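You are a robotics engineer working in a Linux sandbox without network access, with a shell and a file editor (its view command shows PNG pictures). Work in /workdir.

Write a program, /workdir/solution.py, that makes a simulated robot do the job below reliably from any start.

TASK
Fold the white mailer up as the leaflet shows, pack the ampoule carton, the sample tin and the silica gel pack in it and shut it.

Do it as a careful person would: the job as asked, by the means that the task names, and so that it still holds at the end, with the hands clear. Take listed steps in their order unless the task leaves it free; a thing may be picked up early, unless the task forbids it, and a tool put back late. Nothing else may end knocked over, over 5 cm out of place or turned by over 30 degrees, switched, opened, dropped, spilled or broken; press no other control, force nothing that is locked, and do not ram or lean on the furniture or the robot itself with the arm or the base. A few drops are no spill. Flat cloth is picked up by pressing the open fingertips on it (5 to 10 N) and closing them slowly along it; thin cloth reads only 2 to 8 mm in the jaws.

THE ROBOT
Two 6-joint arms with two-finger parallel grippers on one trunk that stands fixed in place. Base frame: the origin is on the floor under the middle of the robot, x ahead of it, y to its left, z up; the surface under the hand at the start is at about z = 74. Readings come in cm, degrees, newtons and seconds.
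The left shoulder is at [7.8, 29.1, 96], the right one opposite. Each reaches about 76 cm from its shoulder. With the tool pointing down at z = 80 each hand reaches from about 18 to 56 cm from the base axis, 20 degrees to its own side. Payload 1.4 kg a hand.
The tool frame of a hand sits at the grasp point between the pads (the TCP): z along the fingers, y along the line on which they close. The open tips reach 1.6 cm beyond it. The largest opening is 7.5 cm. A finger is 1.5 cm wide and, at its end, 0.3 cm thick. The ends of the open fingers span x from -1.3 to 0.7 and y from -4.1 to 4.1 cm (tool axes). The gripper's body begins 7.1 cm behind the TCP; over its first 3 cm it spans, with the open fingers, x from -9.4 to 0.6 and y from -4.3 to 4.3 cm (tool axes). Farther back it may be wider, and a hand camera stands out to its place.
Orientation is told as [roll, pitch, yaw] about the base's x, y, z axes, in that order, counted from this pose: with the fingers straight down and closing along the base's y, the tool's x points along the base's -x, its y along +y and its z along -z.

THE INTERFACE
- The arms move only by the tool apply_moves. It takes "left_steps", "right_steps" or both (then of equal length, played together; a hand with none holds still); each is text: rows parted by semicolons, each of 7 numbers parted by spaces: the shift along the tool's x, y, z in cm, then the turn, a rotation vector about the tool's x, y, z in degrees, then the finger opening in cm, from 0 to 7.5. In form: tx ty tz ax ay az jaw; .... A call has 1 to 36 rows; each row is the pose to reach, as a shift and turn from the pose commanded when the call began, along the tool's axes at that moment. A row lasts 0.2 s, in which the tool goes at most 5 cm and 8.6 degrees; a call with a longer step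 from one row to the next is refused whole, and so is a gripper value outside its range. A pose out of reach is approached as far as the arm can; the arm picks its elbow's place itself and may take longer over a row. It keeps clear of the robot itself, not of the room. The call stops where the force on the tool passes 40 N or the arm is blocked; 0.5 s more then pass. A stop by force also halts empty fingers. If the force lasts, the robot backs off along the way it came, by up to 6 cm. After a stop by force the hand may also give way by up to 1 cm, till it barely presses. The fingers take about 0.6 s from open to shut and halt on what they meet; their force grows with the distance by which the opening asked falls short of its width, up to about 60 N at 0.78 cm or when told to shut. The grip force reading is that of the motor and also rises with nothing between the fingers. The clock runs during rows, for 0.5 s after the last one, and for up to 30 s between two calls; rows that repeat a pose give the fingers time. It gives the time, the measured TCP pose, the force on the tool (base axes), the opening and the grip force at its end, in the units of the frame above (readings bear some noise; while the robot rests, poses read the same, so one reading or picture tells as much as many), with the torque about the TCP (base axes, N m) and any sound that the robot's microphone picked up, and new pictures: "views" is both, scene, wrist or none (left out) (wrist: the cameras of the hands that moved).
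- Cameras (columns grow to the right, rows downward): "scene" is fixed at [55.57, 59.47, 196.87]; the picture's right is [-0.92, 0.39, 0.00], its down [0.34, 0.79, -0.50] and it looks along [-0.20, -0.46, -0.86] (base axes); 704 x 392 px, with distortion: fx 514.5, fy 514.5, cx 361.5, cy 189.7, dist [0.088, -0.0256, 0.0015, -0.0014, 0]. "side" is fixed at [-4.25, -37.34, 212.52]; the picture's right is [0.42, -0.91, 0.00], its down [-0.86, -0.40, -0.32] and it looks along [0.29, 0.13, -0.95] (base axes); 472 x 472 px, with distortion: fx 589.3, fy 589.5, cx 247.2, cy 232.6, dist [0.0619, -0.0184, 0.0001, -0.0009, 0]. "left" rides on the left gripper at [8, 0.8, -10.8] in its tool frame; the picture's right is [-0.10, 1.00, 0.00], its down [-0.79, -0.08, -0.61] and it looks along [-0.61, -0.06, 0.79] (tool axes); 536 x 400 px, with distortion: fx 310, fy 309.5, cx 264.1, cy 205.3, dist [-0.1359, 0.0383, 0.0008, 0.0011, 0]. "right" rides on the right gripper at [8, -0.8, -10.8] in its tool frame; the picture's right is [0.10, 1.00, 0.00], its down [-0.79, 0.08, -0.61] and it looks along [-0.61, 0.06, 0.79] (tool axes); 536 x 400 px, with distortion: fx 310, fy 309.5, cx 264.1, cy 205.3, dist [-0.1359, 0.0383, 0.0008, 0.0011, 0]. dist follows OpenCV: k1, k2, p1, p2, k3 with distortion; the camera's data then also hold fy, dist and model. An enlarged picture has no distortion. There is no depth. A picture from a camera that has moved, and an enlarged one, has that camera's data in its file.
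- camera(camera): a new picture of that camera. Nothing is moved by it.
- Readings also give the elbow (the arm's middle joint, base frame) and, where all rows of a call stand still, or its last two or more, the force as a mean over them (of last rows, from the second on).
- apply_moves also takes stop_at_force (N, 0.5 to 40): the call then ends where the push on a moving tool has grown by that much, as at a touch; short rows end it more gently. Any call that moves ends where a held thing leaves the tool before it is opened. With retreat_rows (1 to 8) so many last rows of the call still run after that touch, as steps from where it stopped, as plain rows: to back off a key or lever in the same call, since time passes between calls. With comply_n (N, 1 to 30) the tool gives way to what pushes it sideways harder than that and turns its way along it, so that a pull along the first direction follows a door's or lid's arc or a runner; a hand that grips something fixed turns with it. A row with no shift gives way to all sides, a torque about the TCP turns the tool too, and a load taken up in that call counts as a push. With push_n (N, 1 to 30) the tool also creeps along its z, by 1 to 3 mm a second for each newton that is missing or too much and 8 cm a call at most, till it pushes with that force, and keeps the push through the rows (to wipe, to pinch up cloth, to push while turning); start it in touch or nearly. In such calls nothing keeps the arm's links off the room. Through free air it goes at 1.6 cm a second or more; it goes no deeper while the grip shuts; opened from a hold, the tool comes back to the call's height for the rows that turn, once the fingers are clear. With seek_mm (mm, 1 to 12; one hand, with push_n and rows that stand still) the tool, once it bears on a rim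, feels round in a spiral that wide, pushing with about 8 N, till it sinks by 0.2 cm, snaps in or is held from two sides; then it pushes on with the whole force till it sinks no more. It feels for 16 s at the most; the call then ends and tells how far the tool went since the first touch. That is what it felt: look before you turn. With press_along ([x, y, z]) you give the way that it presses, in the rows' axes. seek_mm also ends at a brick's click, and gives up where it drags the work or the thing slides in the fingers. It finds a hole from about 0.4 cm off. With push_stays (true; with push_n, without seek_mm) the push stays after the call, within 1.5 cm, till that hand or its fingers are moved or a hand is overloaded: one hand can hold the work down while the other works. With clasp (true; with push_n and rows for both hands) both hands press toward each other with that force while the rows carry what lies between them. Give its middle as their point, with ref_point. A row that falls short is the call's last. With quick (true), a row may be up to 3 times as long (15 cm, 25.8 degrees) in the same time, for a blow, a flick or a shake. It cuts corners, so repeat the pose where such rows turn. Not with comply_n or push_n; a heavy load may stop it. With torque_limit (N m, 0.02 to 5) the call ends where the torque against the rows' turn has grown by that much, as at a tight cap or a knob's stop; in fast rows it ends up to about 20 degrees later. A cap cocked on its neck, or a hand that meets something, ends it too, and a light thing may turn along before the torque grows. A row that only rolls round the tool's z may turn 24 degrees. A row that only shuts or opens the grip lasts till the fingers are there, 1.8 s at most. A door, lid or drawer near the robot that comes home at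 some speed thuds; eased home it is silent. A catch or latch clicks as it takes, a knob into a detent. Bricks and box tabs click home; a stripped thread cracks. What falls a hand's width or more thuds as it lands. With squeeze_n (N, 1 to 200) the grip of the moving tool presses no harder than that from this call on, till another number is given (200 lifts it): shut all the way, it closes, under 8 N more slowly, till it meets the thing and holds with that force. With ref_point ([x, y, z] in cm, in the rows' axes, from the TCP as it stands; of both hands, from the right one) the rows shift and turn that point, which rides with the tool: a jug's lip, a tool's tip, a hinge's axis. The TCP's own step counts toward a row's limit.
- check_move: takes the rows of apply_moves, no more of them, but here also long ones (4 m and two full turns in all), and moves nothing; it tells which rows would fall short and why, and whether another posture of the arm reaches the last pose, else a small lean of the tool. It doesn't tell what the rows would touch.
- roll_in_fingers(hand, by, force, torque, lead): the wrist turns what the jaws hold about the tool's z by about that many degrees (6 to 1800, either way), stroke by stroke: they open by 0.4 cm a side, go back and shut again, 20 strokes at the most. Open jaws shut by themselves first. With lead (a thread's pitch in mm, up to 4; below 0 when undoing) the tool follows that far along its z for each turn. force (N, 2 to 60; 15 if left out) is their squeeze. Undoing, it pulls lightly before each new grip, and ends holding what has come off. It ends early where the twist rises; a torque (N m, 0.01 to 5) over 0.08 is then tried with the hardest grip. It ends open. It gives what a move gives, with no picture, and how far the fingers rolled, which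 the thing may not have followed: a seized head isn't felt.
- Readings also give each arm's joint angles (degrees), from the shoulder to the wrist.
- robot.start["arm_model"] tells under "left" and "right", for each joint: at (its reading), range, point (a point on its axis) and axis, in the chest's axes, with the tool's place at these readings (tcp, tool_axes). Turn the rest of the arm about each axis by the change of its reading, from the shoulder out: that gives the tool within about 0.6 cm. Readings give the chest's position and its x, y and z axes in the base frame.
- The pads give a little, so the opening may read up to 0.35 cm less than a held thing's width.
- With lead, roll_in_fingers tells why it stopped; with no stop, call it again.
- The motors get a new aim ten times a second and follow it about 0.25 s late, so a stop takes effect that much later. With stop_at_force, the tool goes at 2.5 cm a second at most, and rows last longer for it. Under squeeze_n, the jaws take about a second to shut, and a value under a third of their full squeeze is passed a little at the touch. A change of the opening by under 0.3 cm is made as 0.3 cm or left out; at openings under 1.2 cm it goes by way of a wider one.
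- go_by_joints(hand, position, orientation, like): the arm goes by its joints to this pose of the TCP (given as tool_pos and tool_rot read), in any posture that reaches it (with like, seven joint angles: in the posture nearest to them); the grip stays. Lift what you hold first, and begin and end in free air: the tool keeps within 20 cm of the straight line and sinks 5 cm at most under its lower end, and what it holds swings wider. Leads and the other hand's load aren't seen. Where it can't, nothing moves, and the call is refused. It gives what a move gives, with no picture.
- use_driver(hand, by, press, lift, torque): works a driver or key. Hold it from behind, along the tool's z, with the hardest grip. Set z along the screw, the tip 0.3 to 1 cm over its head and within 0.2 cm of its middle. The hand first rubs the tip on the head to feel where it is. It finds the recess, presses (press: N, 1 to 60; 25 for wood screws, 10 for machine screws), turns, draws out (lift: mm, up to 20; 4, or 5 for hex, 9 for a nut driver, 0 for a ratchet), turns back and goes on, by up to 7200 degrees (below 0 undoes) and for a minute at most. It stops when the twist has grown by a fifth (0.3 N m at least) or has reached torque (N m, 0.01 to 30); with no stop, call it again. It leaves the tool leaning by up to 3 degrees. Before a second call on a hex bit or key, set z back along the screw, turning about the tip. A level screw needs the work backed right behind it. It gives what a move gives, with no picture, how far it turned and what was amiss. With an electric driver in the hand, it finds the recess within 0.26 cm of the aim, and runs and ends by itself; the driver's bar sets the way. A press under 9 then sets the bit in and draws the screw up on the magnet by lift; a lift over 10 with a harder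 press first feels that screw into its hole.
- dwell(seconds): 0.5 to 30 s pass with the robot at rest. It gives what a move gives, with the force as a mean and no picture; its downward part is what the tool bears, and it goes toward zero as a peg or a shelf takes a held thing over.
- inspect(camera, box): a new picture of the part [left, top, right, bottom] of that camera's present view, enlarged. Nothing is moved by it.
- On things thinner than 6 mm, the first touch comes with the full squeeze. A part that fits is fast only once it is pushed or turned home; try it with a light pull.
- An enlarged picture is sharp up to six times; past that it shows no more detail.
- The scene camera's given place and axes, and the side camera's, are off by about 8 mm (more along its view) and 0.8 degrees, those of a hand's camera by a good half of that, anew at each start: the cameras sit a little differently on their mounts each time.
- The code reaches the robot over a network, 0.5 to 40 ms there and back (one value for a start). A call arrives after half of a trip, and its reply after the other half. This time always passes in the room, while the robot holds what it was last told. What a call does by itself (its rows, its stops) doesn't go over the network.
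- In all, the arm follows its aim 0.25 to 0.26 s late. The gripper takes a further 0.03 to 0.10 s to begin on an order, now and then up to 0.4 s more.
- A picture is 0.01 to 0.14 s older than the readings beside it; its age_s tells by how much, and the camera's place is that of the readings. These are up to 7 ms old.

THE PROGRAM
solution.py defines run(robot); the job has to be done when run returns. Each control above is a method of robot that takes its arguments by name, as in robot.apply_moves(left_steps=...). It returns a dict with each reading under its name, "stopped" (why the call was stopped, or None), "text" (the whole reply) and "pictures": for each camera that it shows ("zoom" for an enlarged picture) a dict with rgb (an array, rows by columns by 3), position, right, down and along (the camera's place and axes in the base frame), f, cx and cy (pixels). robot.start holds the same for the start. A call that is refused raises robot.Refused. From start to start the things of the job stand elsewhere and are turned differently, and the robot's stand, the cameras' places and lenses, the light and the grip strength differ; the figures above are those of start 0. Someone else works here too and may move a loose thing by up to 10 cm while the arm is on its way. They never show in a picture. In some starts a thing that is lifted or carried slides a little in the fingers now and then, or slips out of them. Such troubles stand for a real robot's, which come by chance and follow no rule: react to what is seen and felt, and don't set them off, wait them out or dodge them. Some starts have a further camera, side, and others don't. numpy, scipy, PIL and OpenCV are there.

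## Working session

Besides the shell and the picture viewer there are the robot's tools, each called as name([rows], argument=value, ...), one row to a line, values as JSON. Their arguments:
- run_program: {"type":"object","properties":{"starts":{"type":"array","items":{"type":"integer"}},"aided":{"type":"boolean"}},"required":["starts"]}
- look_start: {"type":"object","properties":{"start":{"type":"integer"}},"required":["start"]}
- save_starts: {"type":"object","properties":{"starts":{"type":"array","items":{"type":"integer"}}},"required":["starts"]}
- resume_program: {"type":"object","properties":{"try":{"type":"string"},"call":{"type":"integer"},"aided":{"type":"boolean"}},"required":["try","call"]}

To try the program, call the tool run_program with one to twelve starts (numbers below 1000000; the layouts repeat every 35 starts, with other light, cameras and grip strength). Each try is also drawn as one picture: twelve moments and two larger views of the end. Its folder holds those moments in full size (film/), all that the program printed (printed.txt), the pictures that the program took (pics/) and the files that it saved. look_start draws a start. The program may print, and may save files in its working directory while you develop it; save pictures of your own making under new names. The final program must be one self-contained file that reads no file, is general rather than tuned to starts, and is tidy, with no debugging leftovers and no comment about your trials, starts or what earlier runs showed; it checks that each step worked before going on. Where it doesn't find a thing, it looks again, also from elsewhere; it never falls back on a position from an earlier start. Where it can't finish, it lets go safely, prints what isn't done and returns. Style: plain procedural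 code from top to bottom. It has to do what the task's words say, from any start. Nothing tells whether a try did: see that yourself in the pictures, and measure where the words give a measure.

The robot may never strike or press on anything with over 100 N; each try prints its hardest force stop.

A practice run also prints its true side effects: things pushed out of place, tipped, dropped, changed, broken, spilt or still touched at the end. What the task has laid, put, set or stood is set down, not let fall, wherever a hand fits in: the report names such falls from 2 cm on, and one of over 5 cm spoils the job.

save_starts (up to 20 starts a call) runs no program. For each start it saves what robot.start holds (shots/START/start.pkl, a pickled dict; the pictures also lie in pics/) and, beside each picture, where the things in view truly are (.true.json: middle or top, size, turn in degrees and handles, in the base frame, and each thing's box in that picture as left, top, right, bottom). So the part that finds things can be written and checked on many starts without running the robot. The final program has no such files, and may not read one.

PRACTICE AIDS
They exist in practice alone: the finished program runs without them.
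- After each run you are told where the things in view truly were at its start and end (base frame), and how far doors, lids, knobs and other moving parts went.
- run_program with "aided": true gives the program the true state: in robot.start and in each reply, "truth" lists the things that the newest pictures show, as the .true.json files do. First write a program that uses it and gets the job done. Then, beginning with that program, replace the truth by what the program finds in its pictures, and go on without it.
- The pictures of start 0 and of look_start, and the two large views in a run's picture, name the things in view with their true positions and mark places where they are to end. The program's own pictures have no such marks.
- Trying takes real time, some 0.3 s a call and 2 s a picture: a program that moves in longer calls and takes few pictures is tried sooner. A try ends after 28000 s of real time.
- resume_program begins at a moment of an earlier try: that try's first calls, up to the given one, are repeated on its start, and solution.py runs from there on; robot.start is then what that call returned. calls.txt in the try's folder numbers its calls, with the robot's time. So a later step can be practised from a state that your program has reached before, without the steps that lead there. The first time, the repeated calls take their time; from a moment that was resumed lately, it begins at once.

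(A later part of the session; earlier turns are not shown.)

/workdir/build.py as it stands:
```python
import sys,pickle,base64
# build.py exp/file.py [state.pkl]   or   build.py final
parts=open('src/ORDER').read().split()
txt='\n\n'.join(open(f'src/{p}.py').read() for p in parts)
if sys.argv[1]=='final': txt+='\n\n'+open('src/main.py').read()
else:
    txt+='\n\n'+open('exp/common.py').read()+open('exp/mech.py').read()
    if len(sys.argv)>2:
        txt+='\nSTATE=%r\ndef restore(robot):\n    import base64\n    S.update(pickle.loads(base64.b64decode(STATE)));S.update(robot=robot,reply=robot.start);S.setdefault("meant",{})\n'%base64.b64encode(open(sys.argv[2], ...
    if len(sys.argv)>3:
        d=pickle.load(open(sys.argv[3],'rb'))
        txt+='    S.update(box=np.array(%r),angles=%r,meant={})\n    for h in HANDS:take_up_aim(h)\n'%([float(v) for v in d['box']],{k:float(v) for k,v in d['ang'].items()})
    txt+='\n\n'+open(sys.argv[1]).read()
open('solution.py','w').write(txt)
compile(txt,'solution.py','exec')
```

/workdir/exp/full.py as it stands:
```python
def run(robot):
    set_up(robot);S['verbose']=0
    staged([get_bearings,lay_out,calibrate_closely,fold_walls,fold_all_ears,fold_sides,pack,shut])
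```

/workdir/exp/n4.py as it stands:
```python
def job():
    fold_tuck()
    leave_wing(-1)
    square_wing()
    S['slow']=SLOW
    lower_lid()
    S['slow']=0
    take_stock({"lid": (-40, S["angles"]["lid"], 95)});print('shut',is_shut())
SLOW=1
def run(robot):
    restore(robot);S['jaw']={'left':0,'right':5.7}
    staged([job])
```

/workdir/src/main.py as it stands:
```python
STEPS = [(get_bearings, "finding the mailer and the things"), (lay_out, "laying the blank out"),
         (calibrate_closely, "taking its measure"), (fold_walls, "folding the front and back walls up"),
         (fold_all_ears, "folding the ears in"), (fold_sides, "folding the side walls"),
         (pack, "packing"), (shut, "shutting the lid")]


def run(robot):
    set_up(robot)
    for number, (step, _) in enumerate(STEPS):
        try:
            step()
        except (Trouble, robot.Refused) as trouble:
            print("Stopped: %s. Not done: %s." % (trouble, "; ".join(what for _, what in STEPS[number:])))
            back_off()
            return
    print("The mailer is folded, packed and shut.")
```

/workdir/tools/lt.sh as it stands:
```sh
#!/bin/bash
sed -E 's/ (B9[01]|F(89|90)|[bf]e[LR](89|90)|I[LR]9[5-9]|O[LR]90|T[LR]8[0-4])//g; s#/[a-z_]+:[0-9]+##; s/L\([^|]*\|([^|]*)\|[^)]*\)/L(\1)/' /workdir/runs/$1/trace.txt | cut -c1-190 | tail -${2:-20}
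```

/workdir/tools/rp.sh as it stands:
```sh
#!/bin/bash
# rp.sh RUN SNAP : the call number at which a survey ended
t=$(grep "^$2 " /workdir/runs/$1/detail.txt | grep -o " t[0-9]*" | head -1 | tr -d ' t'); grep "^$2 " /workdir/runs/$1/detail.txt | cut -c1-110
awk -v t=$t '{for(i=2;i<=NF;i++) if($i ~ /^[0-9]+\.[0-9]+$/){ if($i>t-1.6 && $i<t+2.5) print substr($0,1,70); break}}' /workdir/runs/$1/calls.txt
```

```bash
cd /workdir; grep -n "S.update(box=np.array" runs/131*/solution.py | cut -c1-700; grep -n "S.update(box=np.array" solution.py | cut -c1-700; for s in 55 56 57 58 59; do bash tools/rp.sh 130_start1030 $s; done; tail -20 runs/131*/solution.py
```

```text
2387:    S.update(box=np.array([35.67891659069459, -0.21439590545251436, -93.97816435071469]),angles={'base': -2.0791091543406622e-05, 'front': 90.32436183617529, 'back': 90.5, 'lid': 5.4, 'tuck': 121.8, 'front ear R': 89.5, 'back ear R': 89.5, 'wall R': 89.60957920541395, 'top R': 81.8, 'inner R': 97.3, 'wing R': 90.7, 'front ear L': 89.5, 'back ear L': 89.5, 'wall L': 89.6, 'top L': 81.4, 'inner L': 97.9, 'wing L': 89.9},meant={})
2394:    S.update(box=np.array([34.87891659069459, 0.28560409454748564, -94.27846582093412]),angles={'base': -1.6396270553322713e-05, 'front': 91.4971076456276, 'back': 90.66123527470116, 'lid': 47.291556680941305, 'tuck': 75.34739391074582, 'front ear R': 89.5, 'back ear R': 89.5, 'wall R': 89.6, 'top R': 81.9, 'inner R': 97.4, 'wing R': 90.7, 'front ear L': 89.5, 'back ear L': 89.5, 'wall L': 89.6, 'top L': 81.5, 'inner L': 97.8, 'wing L': 89.9},meant={})
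55 shut t863 [ 34.9   0.4 -94.1] 477/636 l47  [0.05 0.06 0.23] {'WL': 90, 'TL': 82, 'WR': 91, 'TR': 82, 'OL': 
575 862.6 s apply_moves
576 862.6 s camera
577 862.7 s camera
578 862.7 s inspect
579 864.1 s camera
580 864.2 s camera
581 864.2 s inspect
56 shut t867 [ 34.9   0.4 -94.1] 497/606 l47 t75 WL90 WR93  [0.05 0.05 0.2 ] {'WL': 90, 'WR': 91, 'TL': 82, 'T
582 865.7 s apply_moves
583 867.0 s apply_moves
584 867.0 s camera
585 867.1 s camera
586 867.1 s inspect
57 shut t873 [ 34.9   0.4 -94.1] 486/603 l47  [0.05 0.05 0.21] {'WL': 90, 'WR': 91, 'TL': 82, 'TR': 82, 'feL':
587 872.1 s apply_moves
588 873.4 s apply_moves
589 873.4 s camera
590 873.5 s camera
591 873.5 s inspect
592 875.0 s camera
593 875.0 s camera
594 875.1 s inspect
58 shut t878 [ 34.9   0.4 -94.1] 495/602 l48 t75 WL90 WR93  [0.05 0.05 0.2 ] {'WL': 90, 'WR': 91, 'TL': 82, 'T
595 876.5 s apply_moves
596 877.8 s apply_moves
597 877.9 s camera
598 877.9 s camera
599 877.9 s inspect
59 shut t885 [ 34.9   0.4 -94.1] 497/604 l47  [0.05 0.05 0.2 ] {'WL': 90, 'WR': 91, 'TL': 82, 'TR': 82, 'feL':
600 883.9 s apply_moves
601 885.2 s apply_moves
602 885.2 s camera
603 885.3 s camera
604 885.3 s inspect
605 886.5 s camera
606 886.6 s camera
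607 886.6 s inspect
    move({"left": [brace_pose(3, -0.2)]}, step=0.4)
    S['slow']=1
    knots = ((10, 126, 4.2), (22, 124, 3.9), (35, 122, 3.5), (48, 120, 3.1), (55, 120, 2.9), (62, 120, 2.7),
             (69, 120, 2.5), (75, 115, 2.2))
    print([round(astride(*k)[2],2) for k in knots],[round(astride(*k)[2],2) for k in ((69, 126, 3.2), (71, 110, 2.8), (71, 100, 2.6))])
    move({"right": [astride(*knot) for knot in knots]}, step=0.6)
    rot = turn(V(1, 0, 0), 25) @ att(180, 25)

    def on_lid(angle, newtons=0):
        return contact("lid", {"back": 90, "lid": angle}, 0, 21.6, rot, 6, finger=-1), rot, 6, -newtons * Z
    S['slow']=0
    move({"right": [on_lid(76,2)]}, step=0.5)
    move({"right": [on_lid(81, 3), on_lid(86, 4), on_lid(91, 6), on_lid(92, 10), on_lid(92, 10)]}, step=0.4)
    move({"right": [on_lid(85), on_lid(70)]}, step=1)
    shift("right", 7 * Z)
    shift("left", V(0, 1.5, 0), V(-10, 2, 3))
    S['reply']=S['robot'].dwell(seconds=30);report('dwell',1)
def run(robot):
    restore(robot);S['jaw']={'left':0,'right':3.7}
    staged([job])
```

```bash
cd /workdir; grep -E "^[0-9]+ " runs/130_start1030/detail.txt | cut -c1-120 | tail -14; sed -n 525,550p runs/130_start1030/calls.txt | cut -c1-100; echo; grep -E "^[0-9]+ " runs/130_start1028/detail.txt | cut -c1-120 | tail -14;  sed -n 575,590p runs/130_start1028/calls.txt | cut -c1-100
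```

```text
47 pack t714 [ 38.9   0.6 -93.3] 475/657   [0.08 0.05 0.18] {'TL': 81, 'TR': 82, 'WL': 24, 'feL': 90, 'feR': 90, 'OL': 9
48 pinch/drag t716 [ 38.8   0.6 -93.4] 385/502   [0.09 0.06 0.21] {'TR': 82, 'feR': 90, 'F': 89, 'IR': 98, 'OR': 90, 'be
49 hold_tray/shut_lid t723 [ 35.1   0.5 -92.3] 349/441   [0.08 0.06 0.26] {'feR': 90, 'F': 90, 'TR': 82, 'IR': 98, 'OR':
50 stand_lid/shut_lid t740 [ 35.1   0.5 -92.5] 455/539   [0.05 0.06 0.2 ] {'feR': 90, 'F': 90, 'TR': 82, 'IR': 98, 'OR':
51 shut_lid/shut t762 [ 35.1   0.2 -92.7] 429/524   [0.06 0.07 0.22] {'WL': 172, 'TL': 81, 'beL': 90, 'IL': 98, 'OL': 90
52 shut_lid/shut t780 [ 35.    0.1 -92.1] 461/561 WR92  [0.06 0.07 0.22] {'WL': 172, 'TL': 81, 'WR': 91, 'beL': 90, 'IL'
53 shut_lid/shut t806 [ 35.3  -0.  -91.6] 306/354 t122  [0.06 0.09 0.27] {'WL': 172, 't': 123, 'WR': 91, 'TL': 81, 'beL'
54 shut_lid/shut t837 [ 35.7  -0.  -93.8] 325/393  l-1(true 5)  [0.05 0.06 0.24] {'t': 122, 'l': 5, 'beL': 90, 'WR': 91,
55 shut t863 [ 34.9   0.4 -94.1] 477/636 l47  [0.05 0.06 0.23] {'WL': 90, 'TL': 82, 'WR': 91, 'TR': 82, 'OL': 90, 'feL':
56 shut t867 [ 34.9   0.4 -94.1] 497/606 l47 t75 WL90 WR93  [0.05 0.05 0.2 ] {'WL': 90, 'WR': 91, 'TL': 82, 'TR': 82, 'f
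57 shut t873 [ 34.9   0.4 -94.1] 486/603 l47  [0.05 0.05 0.21] {'WL': 90, 'WR': 91, 'TL': 82, 'TR': 82, 'feL': 90, 'OL':
58 shut t878 [ 34.9   0.4 -94.1] 495/602 l48 t75 WL90 WR93  [0.05 0.05 0.2 ] {'WL': 90, 'WR': 91, 'TL': 82, 'TR': 82, 'f
59 shut t885 [ 34.9   0.4 -94.1] 497/604 l47  [0.05 0.05 0.2 ] {'WL': 90, 'WR': 91, 'TL': 82, 'TR': 82, 'feL': 90, 'OL':
60 shut t889 [ 34.9   0.4 -94.1] 496/602 l48 t75 WL90 WR93  [0.05 0.05 0.2 ] {'WL': 90, 'WR': 91, 'TL': 82, 'TR': 82, 'f
525 761.5 s camera
526 761.6 s camera
527 761.6 s inspect
528 767.4 s apply_moves
529 768.9 s apply_moves
530 771.9 s apply_moves
531 774.2 s apply_moves
532 775.4 s apply_moves
533 776.5 s apply_moves
534 778.5 s apply_moves
535 779.8 s apply_moves
536 779.8 s camera
537 779.9 s camera
538 779.9 s inspect
539 786.2 s apply_moves
540 789.0 s apply_moves
541 790.3 s apply_moves
542 794.7 s apply_moves
543 798.4 s apply_moves
544 801.0 s apply_moves
545 804.3 s apply_moves
546 805.7 s apply_moves
547 805.7 s camera
548 805.7 s camera
549 805.8 s inspect
550 808.1 s apply_moves

53 pack_thing/pack t753 [ 38.4   0.3 -92.3] 527/660   [0.06 0.07 0.2 ] {'TR': 81, 'IR': 98, 'OR': 90, 'beR': 90, 'feR': 
54 pack t767 [ 38.4   0.3 -92.5] 538/721   [0.06 0.06 0.2 ] {'TR': 81, 'TL': 82, 'WL': 25, 'feR': 90, 'OR': 90, 'IR': 98
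55 pinch/drag t769 [ 38.4   0.3 -92.6] 443/590   [0.06 0.07 0.23] {'TR': 81, 'feR': 90, 'F': 89, 'IR': 98, 'OR': 90, 'be
56 hold_tray/shut_lid t776 [ 35.3   0.2 -92.2] 376/497   [0.06 0.07 0.26] {'feR': 90, 'F': 90, 'IR': 98, 'TR': 81, 'OR':
57 stand_lid/shut_lid t792 [ 35.2   0.1 -92.3] 300/359   [0.06 0.12 0.26] {'feR': 90, 'F': 90, 'IR': 98, 'TR': 81, 'OR':
58 shut_lid/shut t809 [ 35.3  -0.2 -92.4] 286/392   [0.08 0.1  0.28] {'WL': 172, 'TL': 82, 'beL': 90, 'IL': 98, 'OL': 90
59 shut_lid/shut t827 [ 34.9  -0.3 -91.6] 329/391 WR87  [0.08 0.11 0.29] {'WL': 172, 'TL': 82, 'WR': 91, 'beL': 90, 'IL'
60 shut_lid/shut t853 [ 35.2  -0.3 -91.4] 238/283 t121  [0.08 0.11 0.37] {'WL': 172, 't': 123, 'WR': 91, 'TL': 82, 'beL'
61 shut_lid/shut t884 [ 35.2  -0.4 -91.9] 149/220  l-1(true 4)  [0.09 0.13 0.49] {'t': 122, 'l': 4, 'WR': 91, 'beL': 90,
62 shut t912 [ 33.1  -2.2 -89.9] 503/889 l87 t100 WL90 WR88 t100(true 78)  [0.05 0.07 0.2 ] {'WR': 91, 'TR': 82, 'WL': 9
63 shut t918 [ 33.1  -2.2 -89.8] 414/799 l91  [0.05 0.07 0.2 ] {'WL': 90, 'WR': 91, 'TR': 82, 'TL': 82, 'feR': 90, 'feL'
64 shut t922 [ 33.1  -2.2 -89.7] 462/869 l91 t83 WL90 WR88  [0.05 0.06 0.2 ] {'WL': 90, 'WR': 91, 'TR': 82, 'TL': 82, 'f
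65 shut t928 [ 33.1  -2.2 -89.6] 436/845 l91  [0.05 0.07 0.2 ] {'WL': 90, 'WR': 91, 'TR': 82, 'TL': 82, 'feR': 90, 'feL'
66 shut t931 [ 33.1  -2.2 -89.6] 441/765 l96 t79 WL90 WR88  [0.06 0.07 0.2 ] {'WL': 90, 'WR': 91, 'TR': 82, 'TL': 82, 'f
575 821.3 s apply_moves
576 822.4 s apply_moves
577 823.5 s apply_moves
578 825.5 s apply_moves
579 826.8 s apply_moves
580 826.8 s camera
581 826.9 s camera
582 826.9 s inspect
583 833.0 s apply_moves
584 835.8 s apply_moves
585 837.1 s apply_moves
586 841.4 s apply_moves
587 845.2 s apply_moves
588 847.8 s apply_moves
589 851.6 s apply_moves
590 853.0 s apply_moves
```

```bash
cd /workdir; python3 build.py exp/n4.py runs/130_start1030/pack.pkl runs/130_start1030/snap52.pkl; grep -n "S.update(box=np.array" solution.py | cut -c1-300
```

```text
2394:    S.update(box=np.array([35.07891659069459, -0.014395905452514388, -92.08679104017916]),angles={'base': -1.99621660726345e-05, 'front': 90.18085018094503, 'back': 91.0, 'lid': -1.9, 'tuck': -0.3, 'front ear R': 89.5, 'back ear R': 89.5, 'wall R': 89.55647202108506, 'top R': 81.8, 'inner R': 9
```

resume_program(try="runs/130_start1030", call=538, aided=true)

```text
start 1030: the program ran to its end; ended at 870 s after 58 calls; force stops 0; side effects: none; picture: runs/132_start1030/film.png
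truly, at the start (base frame, cm): white mailer middle [39.4, -7.2, 74.1], turned -108.0 degrees; ampoule carton middle [36.9, 23.5, 74.8], turned -46.0 degrees; white mailer inside top [39.7, -7.3, 74.3], turned -108.0 degrees; sample tin middle [48.9, 21.9, 74.8], turned 163.0 degrees; silica gel pack middle [41.5, -35.3, 74.8], turned 13.0 degrees; white mailer right outer wall middle [35.5, -19.2, 74.1], turned to -0.0 degrees (shut 90.0, open 0.0); white mailer right wall top middle [34.4, -22.6, 74.1], turned to 0.0 degrees (shut 90.0, open 0.0); white mailer right inner wall middle [33.4, -26.0, 74.1], turned to 0.0 degrees (shut 90.0, open 0.0); white mailer right front ear middle [27.2, -15.5, 74.1], turned to -0.0 degrees (shut 90.0, open 0.0); white mailer right back ear middle [44.4, -21.0, 74.1], turned to 0.0 degrees (shut 90.0, open 0.0); white mailer left front ear middle [34.3, 6.6, 74.1], turned to -0.0 degrees (shut 90.0, open 0.0); white mailer left inner wall middle [45.3, 11.6, 74.1], turned to 0.0 degrees (shut 90.0, open 0.0); white mailer left wall top middle [44.3, 8.2, 74.1], turned to 0.0 degrees (shut 90.0, open 0.0); white mailer front wall middle [30.7, -4.4, 74.1], turned to 0.0 degrees (shut 90.0, open 0.0); white mailer left outer wall middle [43.2, 4.8, 74.1], turned to -0.0 degrees (shut 90.0, open 0.0); white mailer back wall middle [48.1, -10.0, 74.1], turned to -0.0 degrees (shut 90.0, open 0.0)
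truly, at the end (base frame, cm): white mailer middle [35.6, 0.3, 74.1], turned -90.0 degrees; ampoule carton middle [35.7, -0.6, 75.1], turned 0.0 degrees; white mailer inside top [36.0, 0.3, 74.3], turned -90.0 degrees; sample tin middle [35.9, 3.9, 75.1], turned 94.0 degrees; silica gel pack middle [36.0, -5.2, 75.1], turned 180.0 degrees; white mailer left wall top middle [35.6, 9.3, 80.7], turned to 81.5 degrees (shut 90.0, open 0.0); white mailer right wall top middle [35.5, -8.7, 80.7], turned to 81.9 degrees (shut 90.0, open 0.0); white mailer left front ear middle [32.3, 9.3, 77.3], turned to 89.5 degrees (shut 90.0, open 0.0); white mailer left outer wall middle [35.6, 9.7, 77.4], turned to 89.6 degrees (shut 90.0, open 0.0); white mailer right front ear middle [32.2, -8.7, 77.3], turned to 89.5 degrees (shut 90.0, open 0.0); white mailer left lid wing middle [35.7, 8.5, 78.0], turned to 89.2 degrees (shut 90.0, open 0.0); white mailer left inner wall middle [35.6, 9.0, 77.6], turned to 97.8 degrees (shut 90.0, open 0.0); white mailer right outer wall middle [35.5, -9.0, 77.4], turned to 89.6 degrees (shut 90.0, open 0.0); white mailer right lid wing middle [35.6, -7.9, 78.0], turned to 90.7 degrees (shut 90.0, open 0.0); white mailer right inner wall middle [35.5, -8.3, 77.5], turned to 97.4 degrees (shut 90.0, open 0.0); white mailer left back ear middle [38.8, 9.3, 77.2], turned to 89.5 degrees (shut 90.0, open 0.0)
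truly, parts that move: white mailer right outer wall turns from 90 (shut) to 0 (open) degrees: -0 at the start, -0 to 90.8 on the way, 89.6 at the end; white mailer right wall top turns from 90 (shut) to 0 (open) degrees: 0 at the start, 0 to 99.2 on the way, 81.9 at the end; white mailer right inner wall turns from 90 (shut) to 0 (open) degrees: 0 at the start, 0 to 109.2 on the way, 97.4 at the end; white mailer right front ear turns from 90 (shut) to 0 (open) degrees: -0 at the start, -77.5 to 155 on the way, 89.5 at the end; white mailer right back ear turns from 90 (shut) to 0 (open) degrees: 0 at the start, -77 to 148.2 on the way, 89.5 at the end; white mailer left front ear turns from 90 (shut) to 0 (open) degrees: -0 at the start, -77.5 to 152.4 on the way, 89.5 at the end; white mailer left inner wall turns from 90 (shut) to 0 (open) degrees: 0 at the start, 0 to 103.5 on the way, 97.8 at the end; white mailer left wall top turns from 90 (shut) to 0 (open) degrees: 0 at the start, 0 to 99.3 on the way, 81.5 at the end
shut True
DONE locked 10 t 868.5
```

```bash
cd /workdir; bash tools/lt.sh 132_start1030 60 | cut -c1-170; python3 build.py exp/n4.py runs/130_start1028/pack.pkl runs/130_start1028/snap59.pkl
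```

```text
787 swing:353 L(-0,-1,1) R(12.9,6.0,22.5|-1,1,-1|5.0,0) d 0.0,-0.1,-0.0  WL172 WR91 
790 crease_tuck:2071 L(-0,-0,-0) R(1.0,5.8,20.0|0,1,1|5.0,0) d 0.0,-0.1,-0.0  WL172 WR91 
791 crease_tuck:2072 L(-1,0,1) R(1.0,5.8,19.8|1,3,1|0.2,55) d 0.0,-0.1,-0.0  WL172 WR91 
796 crease_tuck:2075 L(0,1,-1) R(1.1,4.4,18.2|2,-1,2|0.2,55) d -0.0,0.2,-0.0  WL172 WR91 t77 
799 crease_tuck:2076 L(-1,-0,-1) R(5.5,2.1,23.8|-1,-0,-1|3.5,0) d -0.0,0.2,-0.0  WL172 WR91 t37 
802 fold_tuck:2088 L(-0,-0,1) R(1.0,5.4,22.5|1,0,0|0.0,38) d -0.0,0.2,-0.0  WL172 WR91 t37 
805 fold_tuck:2090 L(0,-0,0) R(1.4,4.2,16.6|-1,-0,3|5.7,1) d 0.1,0.1,0.0  WL172 WR91 t110 
806 fold_tuck:2091 L(-1,0,0) R(1.1,3.9,16.9|0,1,0|4.1,2) d 0.1,0.1,0.0  WL172 WR91 t113 
808 set_jaw:644 L(-1,0,1) R(1.2,3.8,16.9|0,1,-1|4.1,2) d 0.2,0.1,0.3  WL159 WR91 t113 
810 leave_wing:2048 L(0,-3,1) R(1.2,3.7,16.9|0,1,-1|4.1,2) d 0.2,0.1,0.3  WL104 WR91 t112 
812 shift:639 L(0,-1,-0) R(1.2,3.7,16.9|-0,1,0|4.1,2) d 0.2,0.1,0.3  WL104 WR91 t112 
819 square_wing:2105 L(-1,1,2) R(1.1,3.7,17.0|1,1,2|4.1,2) d 0.1,0.1,0.3  WL104 WR91 t111 
822 square_wing:2106 L(-1,-1,2) R(1.1,3.7,17.0|0,0,-0|4.1,2) d 0.1,0.1,0.3  WL104 WR91 t111 
824 square_wing:2107 L(2,2,-1) R(1.1,3.7,17.0|0,0,0|4.1,2) d 0.1,0.1,0.3  WL89 WR91 t111 
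827 square_wing:2108 L(1,0,-0) R(1.1,3.7,17.0|-0,1,-0|4.1,2) d 0.1,0.1,0.3  WL89 WR91 t111 
831 square_wing:2109 L(0,-2,-1) R(1.1,3.7,17.0|0,0,0|4.1,2) d 0.1,0.1,0.3  WL89 WR91 t110 
833 swing:353 L(1,-2,1) R(1.1,3.7,17.0|-0,0,1|4.1,2) d 0.1,0.1,0.3  WL89 WR91 t110 
835 swing:353 L(1,-3,0) R(1.1,3.7,17.0|1,-1,1|4.1,2) d 0.1,0.1,0.3  WL89 WR91 t110 
837 lower_lid:2138 L(-0,1,-0) R(1.2,3.6,17.0|-1,0,0|4.1,2) d 0.1,-0.0,0.4  WL89 WR91 t110 
838 lower_lid:2138 L(-0,-2,-1) R(1.2,3.6,17.0|0,1,2|4.1,2) d 0.1,-0.0,0.4  WL89 WR91 t110 
840 lower_lid:2139 L(1,4,-0) R(1.2,3.6,17.0|-0,0,1|4.1,2) d 0.1,-0.0,0.4  WL89 WR91 t110 
841 lower_lid:2142 L(-0,3,-1) R(1.1,2.3,16.2|-0,1,3|3.8,2) d 0.1,-0.0,0.4  WL89 l10 WR91 t112 
844 lower_lid:2142 L(-1,1,-1) R(1.1,0.6,15.2|2,-2,1|3.2,2) d 0.1,-0.0,0.4  WL89 l23 WR91 t117 
845 lower_lid:2142 L(0,1,-1) R(1.1,-1.0,14.1|-1,1,3|2.9,2) d 0.1,-0.0,0.4  WL89 l35 WR91 t121 
846 lower_lid:2142 L(-0,3,-1) R(1.1,-2.2,12.5|0,-1,3|2.5,4) d 0.1,-0.0,0.4  WL89 l47 WR91 t126 
847 lower_lid:2142 L(-0,2,-1) R(1.0,-2.9,11.8|1,-1,3|2.5,3) d 0.0,-0.1,-0.1  WL89 l51 WR91 t126 
848 lower_lid:2142 L(-0,1,-1) R(1.0,-3.3,10.7|1,-1,4|2.5,4) d 0.0,-0.0,0.4  WL89 l58 WR91 t123 
849 lower_lid:2142 L(0,1,-0) R(0.9,-3.7,9.6|-1,-2,4|2.5,4) d -0.2,0.1,1.0  WL89 l66 WR91 t120 
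850 lower_lid:2142 L(0,2,-0) R(0.9,-4.0,8.5|0,-1,3|2.5,4) d -0.2,0.2,1.5  WL89 l73 WR91 t115 
852 lower_lid:2148 L(-0,1,-2) R(0.1,-5.3,8.2|3,-1,3|6.0,0) d -0.3,-0.1,1.7  WL89 l71 WR91 t103 
853 lower_lid:2149 L(2,-1,-2) R(0.0,-5.6,7.3|0,1,3|6.0,1) d -0.3,-0.1,1.7  WL89 l77 WR91 t100 
854 lower_lid:2149 L(-0,0,-1) R(0.1,-5.8,6.4|2,0,2|6.0,1) d -0.3,-0.1,2.2  WL89 l83 WR91 t96 
854 lower_lid:2149 L(-0,-1,-1) R(0.2,-5.9,5.4|1,1,2|6.0,1) d -0.3,-0.1,2.2  WL89 l90 WR91 t90 
856 lower_lid:2149 L(-1,0,-1) R(0.3,-6.1,5.1|-0,-1,6|6.0,1) d -0.3,-0.1,2.2  WL89 l91 WR91 t88 
856 lower_lid:2149 L(-1,1,-0) R(0.3,-6.1,5.1|1,-0,6|6.0,1) d -0.3,-0.1,2.2  WL89 l91 WR91 t88 
857 lower_lid:2150 L(1,-0,-1) R(0.1,-5.8,6.5|0,0,-2|6.0,0) d -0.3,-0.1,2.2  WL89 l91 t88 
858 lower_lid:2150 L(0,0,-0) R(0.0,-5.2,8.7|-1,-1,-1|6.0,0) d -0.3,-0.1,2.2  WL89 l91 t88 
859 shift:639 L(-0,1,-1) R(0.2,-5.3,15.7|-1,-0,-1|6.0,0) d -0.3,-0.1,2.2  WL89 l91 t88 
860 shift:639 L(-0,-3,1) R(0.2,-5.3,15.7|0,-1,-2|6.0,0) d -0.3,-0.1,2.2  WL89 l91 t88 
862 shift:639 L(1,-2,-0) R(0.1,-5.3,15.8|-0,1,-1|6.0,0) d -0.3,-0.1,2.2  WL89 l91 t88 
864 swing:353 L(0,-2,-1) R(0.1,-5.3,15.8|-0,0,-1|6.0,0) d -0.3,-0.1,2.0  WL89 l91 WR91 t88 
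866 swing:353 L(0,-1,-1) R(18.0,-3.8,15.8|-1,2,0|7.5,0) d -0.3,-0.1,2.0  WL89 WR91 
868 swing:353 L(1,1,-0) R(18.0,-3.8,15.8|-0,0,-0|7.5,0) d -0.3,-0.1,2.0  WL89 WR91 
```

resume_program(try="runs/130_start1028", call=582, aided=true)

```text
start 1028: the program ran to its end; ended at 921 s after 59 calls; force stops 0; side effects: none; picture: runs/133_start1028/film.png
truly, at the start (base frame, cm): white mailer middle [55.9, -1.7, 74.1], turned 132.0 degrees; ampoule carton middle [34.7, 20.3, 74.8], turned 37.0 degrees; white mailer inside top [55.6, -2.0, 74.3], turned 132.0 degrees; sample tin middle [48.8, 30.4, 74.8], turned -175.0 degrees; silica gel pack middle [41.3, -37.9, 74.8], turned -25.0 degrees; white mailer right lid wing middle [35.3, -6.1, 74.1], turned to 0.0 degrees (shut 90.0, open 0.0); white mailer tuck flap middle [36.1, -19.7, 74.1], turned to -0.0 degrees (shut 90.0, open 0.0); white mailer lid middle [42.5, -13.9, 74.1], turned to -0.0 degrees (shut 90.0, open 0.0); white mailer right back ear middle [41.4, 0.8, 74.1], turned to 0.0 degrees (shut 90.0, open 0.0); white mailer back wall middle [49.2, -7.9, 74.1], turned to -0.0 degrees (shut 90.0, open 0.0); white mailer right inner wall middle [42.7, 12.9, 74.1], turned to 0.0 degrees (shut 90.0, open 0.0); white mailer right wall top middle [45.0, 10.3, 74.1], turned to 0.0 degrees (shut 90.0, open 0.0); white mailer left lid wing middle [49.6, -21.8, 74.1], turned to 0.0 degrees (shut 90.0, open 0.0); white mailer right outer wall middle [47.5, 7.6, 74.1], turned to -0.0 degrees (shut 90.0, open 0.0); white mailer left back ear middle [57.1, -16.4, 74.1], turned to 0.0 degrees (shut 90.0, open 0.0); white mailer right front ear middle [54.8, 13.0, 74.1], turned to -0.0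 degrees (shut 90.0, open 0.0)
truly, at the end (base frame, cm): white mailer middle [34.9, -0.2, 74.1], turned -89.0 degrees; ampoule carton middle [35.3, -1.0, 75.1], turned 1.0 degrees; sample tin middle [35.1, 3.5, 75.1], turned 97.0 degrees; silica gel pack middle [35.2, -5.2, 75.1], turned 2.0 degrees; white mailer left wall top middle [34.8, 8.8, 80.7], turned to 82.0 degrees (shut 90.0, open 0.0); white mailer right wall top middle [35.1, -9.2, 80.7], turned to 81.8 degrees (shut 90.0, open 0.0); white mailer left outer wall middle [34.8, 9.2, 77.4], turned to 89.6 degrees (shut 90.0, open 0.0); white mailer left front ear middle [31.5, 8.8, 77.3], turned to 89.5 degrees (shut 90.0, open 0.0); white mailer left lid wing middle [34.8, 8.1, 78.0], turned to 89.2 degrees (shut 90.0, open 0.0); white mailer right front ear middle [31.8, -9.3, 77.3], turned to 89.5 degrees (shut 90.0, open 0.0); white mailer left inner wall middle [34.8, 8.5, 77.5], turned to 97.3 degrees (shut 90.0, open 0.0); white mailer right outer wall middle [35.1, -9.5, 77.4], turned to 89.6 degrees (shut 90.0, open 0.0); white mailer right lid wing middle [35.2, -8.3, 78.0], turned to 91.3 degrees (shut 90.0, open 0.0); white mailer right inner wall middle [35.1, -8.8, 77.5], turned to 97.5 degrees (shut 90.0, open 0.0); white mailer left back ear middle [38.0, 8.9, 77.2], turned to 89.5 degrees (shut 90.0, open 0.0); white mailer lid middle [35.0, -0.2, 80.4], turned to 91.1 degrees (shut 90.0, open 0.0)
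truly, parts that move: white mailer right lid wing turns from 90 (shut) to 0 (open) degrees: 0 at the start, -0.1 to 172 on the way, 91.3 at the end; white mailer tuck flap turns from 90 (shut) to 0 (open) degrees: -0 at the start, -0.3 to 122.8 on the way, 88.5 at the end; white mailer lid turns from 90 (shut) to 0 (open) degrees: -0 at the start, -71.1 to 91.1 on the way, 91.1 at the end; white mailer right back ear turns from 90 (shut) to 0 (open) degrees: 0 at the start, -77.3 to 149.4 on the way, 89.5 at the end; white mailer back wall turns from 90 (shut) to 0 (open) degrees: -0 at the start, -0.4 to 161.1 on the way, 91.2 at the end; white mailer right inner wall turns from 90 (shut) to 0 (open) degrees: 0 at the start, 0 to 109.2 on the way, 97.5 at the end; white mailer right wall top turns from 90 (shut) to 0 (open) degrees: 0 at the start, -0.1 to 99.3 on the way, 81.8 at the end; white mailer left lid wing turns from 90 (shut) to 0 (open) degrees: 0 at the start, 0 to 172 on the way, 89.2 at the end
shut True
DONE locked 10 t 919.0
```

```bash
cd /workdir; bash tools/lt.sh 133_start1028 24 | cut -c1-130 | head -14; python3 build.py exp/full.py; python3 build.py final; cp solution.py tmp/final_133.py; python3 build.py exp/full.py
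```

```text
886 lower_lid:2138 L(0,1,-0) R(1.0,3.7,17.1|1,0,1|4.1,2) d -0.1,0.1,-0.0  WL89 WR91 t109 
887 lower_lid:2139 L(0,4,-1) R(1.0,3.7,17.1|-0,1,2|4.1,2) d -0.1,0.1,-0.0  WL89 WR91 t109 
889 lower_lid:2142 L(-0,4,-1) R(0.9,2.4,16.3|0,2,4|3.8,1) d -0.1,0.1,-0.0  WL89 l10 WR91 t111 
890 lower_lid:2142 L(0,3,-1) R(1.0,0.7,15.4|-1,-0,5|3.4,3) d -0.1,0.1,-0.0  WL89 l22 WR91 t115 
893 lower_lid:2142 L(-1,2,-1) R(1.0,-0.9,14.1|1,-1,2|2.8,3) d -0.1,0.1,0.5  WL89 l35 WR91 t120 
895 lower_lid:2142 L(0,3,-1) R(0.9,-2.3,12.6|0,0,2|2.7,2) d -0.1,0.1,0.5  WL89 l46 WR91 t121 
897 lower_lid:2142 L(0,2,0) R(0.9,-2.9,11.9|1,-1,3|2.5,3) d -0.1,-0.0,-0.0  WL89 l52 WR91 t122 
898 lower_lid:2142 L(-0,1,-1) R(0.9,-3.3,10.8|2,-2,4|2.5,3) d -0.2,0.1,0.7  WL89 l59 WR91 t119 
900 lower_lid:2142 L(-0,2,-0) R(0.9,-3.9,9.5|-0,-3,3|2.5,4) d -0.2,0.1,0.7  WL89 l68 WR91 t113 
901 lower_lid:2142 L(0,2,-1) R(0.9,-4.2,8.4|2,-3,3|2.6,3) d -0.3,0.3,2.4  WL89 l75 WR91 t105 
902 lower_lid:2148 L(-0,0,0) R(0.2,-5.5,8.0|1,-1,0|6.0,0) d -0.4,-0.1,3.1  WL89 l73 WR91 t102 
903 lower_lid:2149 L(-1,0,0) R(0.1,-5.7,7.2|0,1,3|6.0,1) d -0.4,-0.1,3.1  WL89 l78 WR91 t99 
904 lower_lid:2149 L(-1,-1,-0) R(0.1,-5.9,6.3|-1,0,2|6.0,0) d -0.3,-0.0,3.0  WL89 l84 WR91 t95 
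905 lower_lid:2149 L(0,-0,-1) R(0.3,-6.1,5.4|2,0,4|6.0,0) d -0.3,-0.1,2.6  WL89 l90 WR91 t90 
```

run_program(starts=[1031,1032,1033,1034,1035,1036,1037,1038,1039,1040,1041,1042], aided=true)

```text
start 1031: the program ran to its end; ended at 845 s after 577 calls; force stops 0; side effects: none; picture: runs/134_start1031/film.png
truly, at the start (base frame, cm): white mailer middle [30.8, 1.6, 74.1], turned -105.0 degrees; ampoule carton middle [38.5, 41.9, 74.8], turned -137.0 degrees; white mailer inside top [31.2, 1.5, 74.3], turned -105.0 degrees; sample tin middle [28.8, 34.2, 74.8], turned 52.0 degrees; silica gel pack middle [27.1, -41.6, 74.8], turned -128.0 degrees; white mailer right outer wall middle [27.6, -10.6, 74.1], turned to -0.0 degrees (shut 90.0, open 0.0); white mailer right wall top middle [26.7, -14.1, 74.1], turned to 0.0 degrees (shut 90.0, open 0.0); white mailer right front ear middle [19.1, -7.4, 74.1], turned to -0.0 degrees (shut 90.0, open 0.0); white mailer right back ear middle [36.6, -11.9, 74.1], turned to 0.0 degrees (shut 90.0, open 0.0); white mailer front wall middle [22.0, 3.9, 74.1], turned to 0.0 degrees (shut 90.0, open 0.0); white mailer right inner wall middle [25.8, -17.5, 74.1], turned to 0.0 degrees (shut 90.0, open 0.0); white mailer back wall middle [39.7, -0.7, 74.1], turned to -0.0 degrees (shut 90.0, open 0.0); white mailer right lid wing middle [45.7, -13.3, 74.1], turned to 0.0 degrees (shut 90.0, open 0.0); white mailer left inner wall middle [35.8, 20.7, 74.1], turned to 0.0 degrees (shut 90.0, open 0.0); white mailer left outer wall middle [34.0, 13.8, 74.1], turned to -0.0 degrees (shut 90.0, open 0.0); white mailer left wall top middle [34.9, 17.3, 74.1], turned to 0.0 degrees (shut 90.0, open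 0.0)
truly, at the end (base frame, cm): white mailer middle [36.7, 3.3, 74.1], turned -89.0 degrees; ampoule carton middle [36.9, 2.4, 75.1], turned -177.0 degrees; sample tin middle [36.6, 7.0, 75.1], turned -58.0 degrees; silica gel pack middle [37.1, -2.0, 75.1], turned 2.0 degrees; white mailer left wall top middle [36.5, 12.3, 80.7], turned to 82.4 degrees (shut 90.0, open 0.0); white mailer right wall top middle [36.8, -5.7, 80.7], turned to 81.6 degrees (shut 90.0, open 0.0); white mailer right front ear middle [33.5, -5.7, 77.3], turned to 89.5 degrees (shut 90.0, open 0.0); white mailer left outer wall middle [36.5, 12.7, 77.4], turned to 89.6 degrees (shut 90.0, open 0.0); white mailer left front ear middle [33.2, 12.3, 77.3], turned to 89.5 degrees (shut 90.0, open 0.0); white mailer left lid wing middle [36.6, 11.6, 78.0], turned to 89.1 degrees (shut 90.0, open 0.0); white mailer left inner wall middle [36.5, 12.0, 77.5], turned to 96.9 degrees (shut 90.0, open 0.0); white mailer right outer wall middle [36.8, -6.0, 77.4], turned to 89.6 degrees (shut 90.0, open 0.0); white mailer right lid wing middle [36.8, -4.8, 78.0], turned to 91.2 degrees (shut 90.0, open 0.0); white mailer right inner wall middle [36.8, -5.3, 77.6], turned to 97.7 degrees (shut 90.0, open 0.0); white mailer left back ear middle [39.7, 12.4, 77.2], turned to 89.5 degrees (shut 90.0, open 0.0); white mailer lid middle [36.7, 3.3, 80.4], turned to 91.1 degrees (shut 90.0, open 0.0)
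truly, parts that move: white mailer right outer wall turns from 90 (shut) to 0 (open) degrees: -0 at the start, -0 to 91.2 on the way, 89.6 at the end; white mailer right wall top turns from 90 (shut) to 0 (open) degrees: 0 at the start, 0 to 99.2 on the way, 81.6 at the end; white mailer right front ear turns from 90 (shut) to 0 (open) degrees: -0 at the start, -75.2 to 156.3 on the way, 89.5 at the end; white mailer right back ear turns from 90 (shut) to 0 (open) degrees: 0 at the start, -78.8 to 150 on the way, 89.5 at the end; white mailer front wall turns from 90 (shut) to 0 (open) degrees: 0 at the start, 0 to 160.5 on the way, 89.2 at the end; white mailer right inner wall turns from 90 (shut) to 0 (open) degrees: 0 at the start, 0 to 108.5 on the way, 97.7 at the end; white mailer back wall turns from 90 (shut) to 0 (open) degrees: -0 at the start, -0.5 to 161.8 on the way, 91.2 at the end; white mailer right lid wing turns from 90 (shut) to 0 (open) degrees: 0 at the start, 0 to 172 on the way, 91.2 at the end
DONE locked 10 t 844.0

start 1032: the program ran to its end; ended at 856 s after 583 calls; force stops 0; side effects: none; picture: runs/134_start1032/film.png
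truly, at the start (base frame, cm): white mailer middle [35.9, 9.6, 74.1], turned -84.0 degrees; ampoule carton middle [22.9, 36.8, 74.8], turned -123.0 degrees; white mailer inside top [36.3, 9.6, 74.3], turned -84.0 degrees; sample tin middle [34.4, 42.9, 74.8], turned -160.0 degrees; silica gel pack middle [31.1, -20.4, 74.8], turned 106.0 degrees; white mailer right front ear middle [28.0, -2.8, 74.1], turned to -0.0 degrees (shut 90.0, open 0.0); white mailer right outer wall middle [37.1, -2.9, 74.1], turned to -0.0 degrees (shut 90.0, open 0.0); white mailer front wall middle [26.8, 8.7, 74.1], turned to 0.0 degrees (shut 90.0, open 0.0); white mailer right wall top middle [37.5, -6.5, 74.1], turned to 0.0 degrees (shut 90.0, open 0.0); white mailer right inner wall middle [37.8, -10.0, 74.1], turned to 0.0 degrees (shut 90.0, open 0.0); white mailer left inner wall middle [34.0, 29.2, 74.1], turned to 0.0 degrees (shut 90.0, open 0.0); white mailer left wall top middle [34.3, 25.7, 74.1], turned to 0.0 degrees (shut 90.0, open 0.0); white mailer left outer wall middle [34.7, 22.1, 74.1], turned to -0.0 degrees (shut 90.0, open 0.0); white mailer left front ear middle [25.8, 20.3, 74.1], turned to -0.0 degrees (shut 90.0, open 0.0); white mailer right back ear middle [46.0, -1.1, 74.1], turned to 0.0 degrees (shut 90.0, open 0.0); white mailer left back ear middle [43.7, 22.0, 74.1], turned to 0.0 degrees (shut 90.0, open 0.0)
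truly, at the end (base frame, cm): white mailer middle [34.5, 3.2, 74.1], turned -89.0 degrees; ampoule carton middle [35.0, 2.1, 75.1], turned -178.0 degrees; sample tin middle [34.5, 6.7, 75.1], turned 91.0 degrees; silica gel pack middle [34.8, -2.0, 75.1], turned -180.0 degrees; white mailer left wall top middle [34.4, 12.3, 80.7], turned to 80.8 degrees (shut 90.0, open 0.0); white mailer right wall top middle [34.7, -5.8, 80.7], turned to 80.7 degrees (shut 90.0, open 0.0); white mailer left front ear middle [31.0, 12.2, 77.3], turned to 89.5 degrees (shut 90.0, open 0.0); white mailer left outer wall middle [34.3, 12.6, 77.4], turned to 89.6 degrees (shut 90.0, open 0.0); white mailer right front ear middle [31.4, -5.8, 77.3], turned to 89.5 degrees (shut 90.0, open 0.0); white mailer left lid wing middle [34.5, 11.4, 78.1], turned to 90.7 degrees (shut 90.0, open 0.0); white mailer left inner wall middle [34.4, 11.9, 77.6], turned to 98.4 degrees (shut 90.0, open 0.0); white mailer right outer wall middle [34.7, -6.1, 77.4], turned to 89.6 degrees (shut 90.0, open 0.0); white mailer right lid wing middle [34.8, -4.9, 78.0], turned to 91.5 degrees (shut 90.0, open 0.0); white mailer right inner wall middle [34.7, -5.4, 77.6], turned to 98.6 degrees (shut 90.0, open 0.0); white mailer left back ear middle [37.6, 12.3, 77.2], turned to 89.5 degrees (shut 90.0, open 0.0); white mailer right back ear middle [37.9, -5.7, 77.2], turned to 89.5 degrees (shut 90.0, open 0.0)
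truly, parts that move: white mailer right front ear turns from 90 (shut) to 0 (open) degrees: -0 at the start, -75.8 to 156.3 on the way, 89.5 at the end; white mailer right outer wall turns from 90 (shut) to 0 (open) degrees: -0 at the start, -0 to 90.5 on the way, 89.6 at the end; white mailer front wall turns from 90 (shut) to 0 (open) degrees: 0 at the start, 0 to 160.7 on the way, 89.3 at the end; white mailer right wall top turns from 90 (shut) to 0 (open) degrees: 0 at the start, -0.1 to 99.2 on the way, 80.7 at the end; white mailer right inner wall turns from 90 (shut) to 0 (open) degrees: 0 at the start, 0 to 110.6 on the way, 98.6 at the end; white mailer left inner wall turns from 90 (shut) to 0 (open) degrees: 0 at the start, -0.1 to 108.2 on the way, 98.4 at the end; white mailer left wall top turns from 90 (shut) to 0 (open) degrees: 0 at the start, 0 to 99.1 on the way, 80.8 at the end; white mailer left outer wall turns from 90 (shut) to 0 (open) degrees: -0 at the start, -0.2 to 90.4 on the way, 89.6 at the end
DONE locked 10 t 854.7

start 1033: the program ran to its end; ended at 920 s after 615 calls; force stops 0; side effects: none; picture: runs/134_start1033/film.png
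truly, at the start (base frame, cm): white mailer middle [44.6, 10.8, 74.1], turned -44.0 degrees; ampoule carton middle [34.4, 35.0, 74.8], turned 19.0 degrees; white mailer inside top [44.9, 11.0, 74.3], turned -44.0 degrees; sample tin middle [24.2, 39.6, 74.8], turned -129.0 degrees; silica gel pack middle [38.6, -30.9, 74.8], turned 120.0 degrees; white mailer left inner wall middle [30.5, 24.5, 74.1], turned to 0.0 degrees (shut 90.0, open 0.0); white mailer left wall top middle [33.0, 22.0, 74.1], turned to 0.0 degrees (shut 90.0, open 0.0); white mailer left outer wall middle [35.6, 19.5, 74.1], turned to -0.0 degrees (shut 90.0, open 0.0); white mailer left back ear middle [42.6, 25.3, 74.1], turned to 0.0 degrees (shut 90.0, open 0.0); white mailer left front ear middle [30.0, 12.4, 74.1], turned to -0.0 degrees (shut 90.0, open 0.0); white mailer front wall middle [38.3, 4.2, 74.1], turned to 0.0 degrees (shut 90.0, open 0.0); white mailer left lid wing middle [49.7, 31.2, 74.1], turned to 0.0 degrees (shut 90.0, open 0.0); white mailer back wall middle [51.0, 17.3, 74.1], turned to -0.0 degrees (shut 90.0, open 0.0); white mailer right front ear middle [46.7, -3.8, 74.1], turned to -0.0 degrees (shut 90.0, open 0.0); white mailer lid middle [57.3, 23.8, 74.1], turned to -0.0 degrees (shut 90.0, open 0.0); white mailer right outer wall middle [53.7, 2.0, 74.1], turned to -0.0 degrees (shut 90.0, open 0.0)
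truly, at the end (base frame, cm): white mailer middle [34.3, 2.7, 74.1], turned -90.0 degrees; ampoule carton middle [34.6, 1.6, 75.1], turned 0.0 degrees; white mailer inside top [34.7, 2.7, 74.3], turned -90.0 degrees; sample tin middle [34.4, 6.2, 75.1], turned 122.0 degrees; silica gel pack middle [34.6, -2.6, 75.1], turned -180.0 degrees; white mailer left wall top middle [34.3, 11.7, 80.7], turned to 82.4 degrees (shut 90.0, open 0.0); white mailer right wall top middle [34.2, -6.3, 80.7], turned to 81.4 degrees (shut 90.0, open 0.0); white mailer left front ear middle [31.0, 11.7, 77.3], turned to 89.5 degrees (shut 90.0, open 0.0); white mailer left outer wall middle [34.3, 12.1, 77.4], turned to 89.6 degrees (shut 90.0, open 0.0); white mailer right front ear middle [30.9, -6.3, 77.3], turned to 89.5 degrees (shut 90.0, open 0.0); white mailer left lid wing middle [34.4, 10.8, 78.0], turned to 92.2 degrees (shut 90.0, open 0.0); white mailer left inner wall middle [34.3, 11.4, 77.5], turned to 96.9 degrees (shut 90.0, open 0.0); white mailer right outer wall middle [34.2, -6.6, 77.4], turned to 89.6 degrees (shut 90.0, open 0.0); white mailer right lid wing middle [34.3, -5.5, 78.0], turned to 90.7 degrees (shut 90.0, open 0.0); white mailer right inner wall middle [34.2, -5.9, 77.6], turned to 97.9 degrees (shut 90.0, open 0.0); white mailer left back ear middle [37.5, 11.7, 77.2], turned to 89.5 degrees (shut 90.0, open 0.0)
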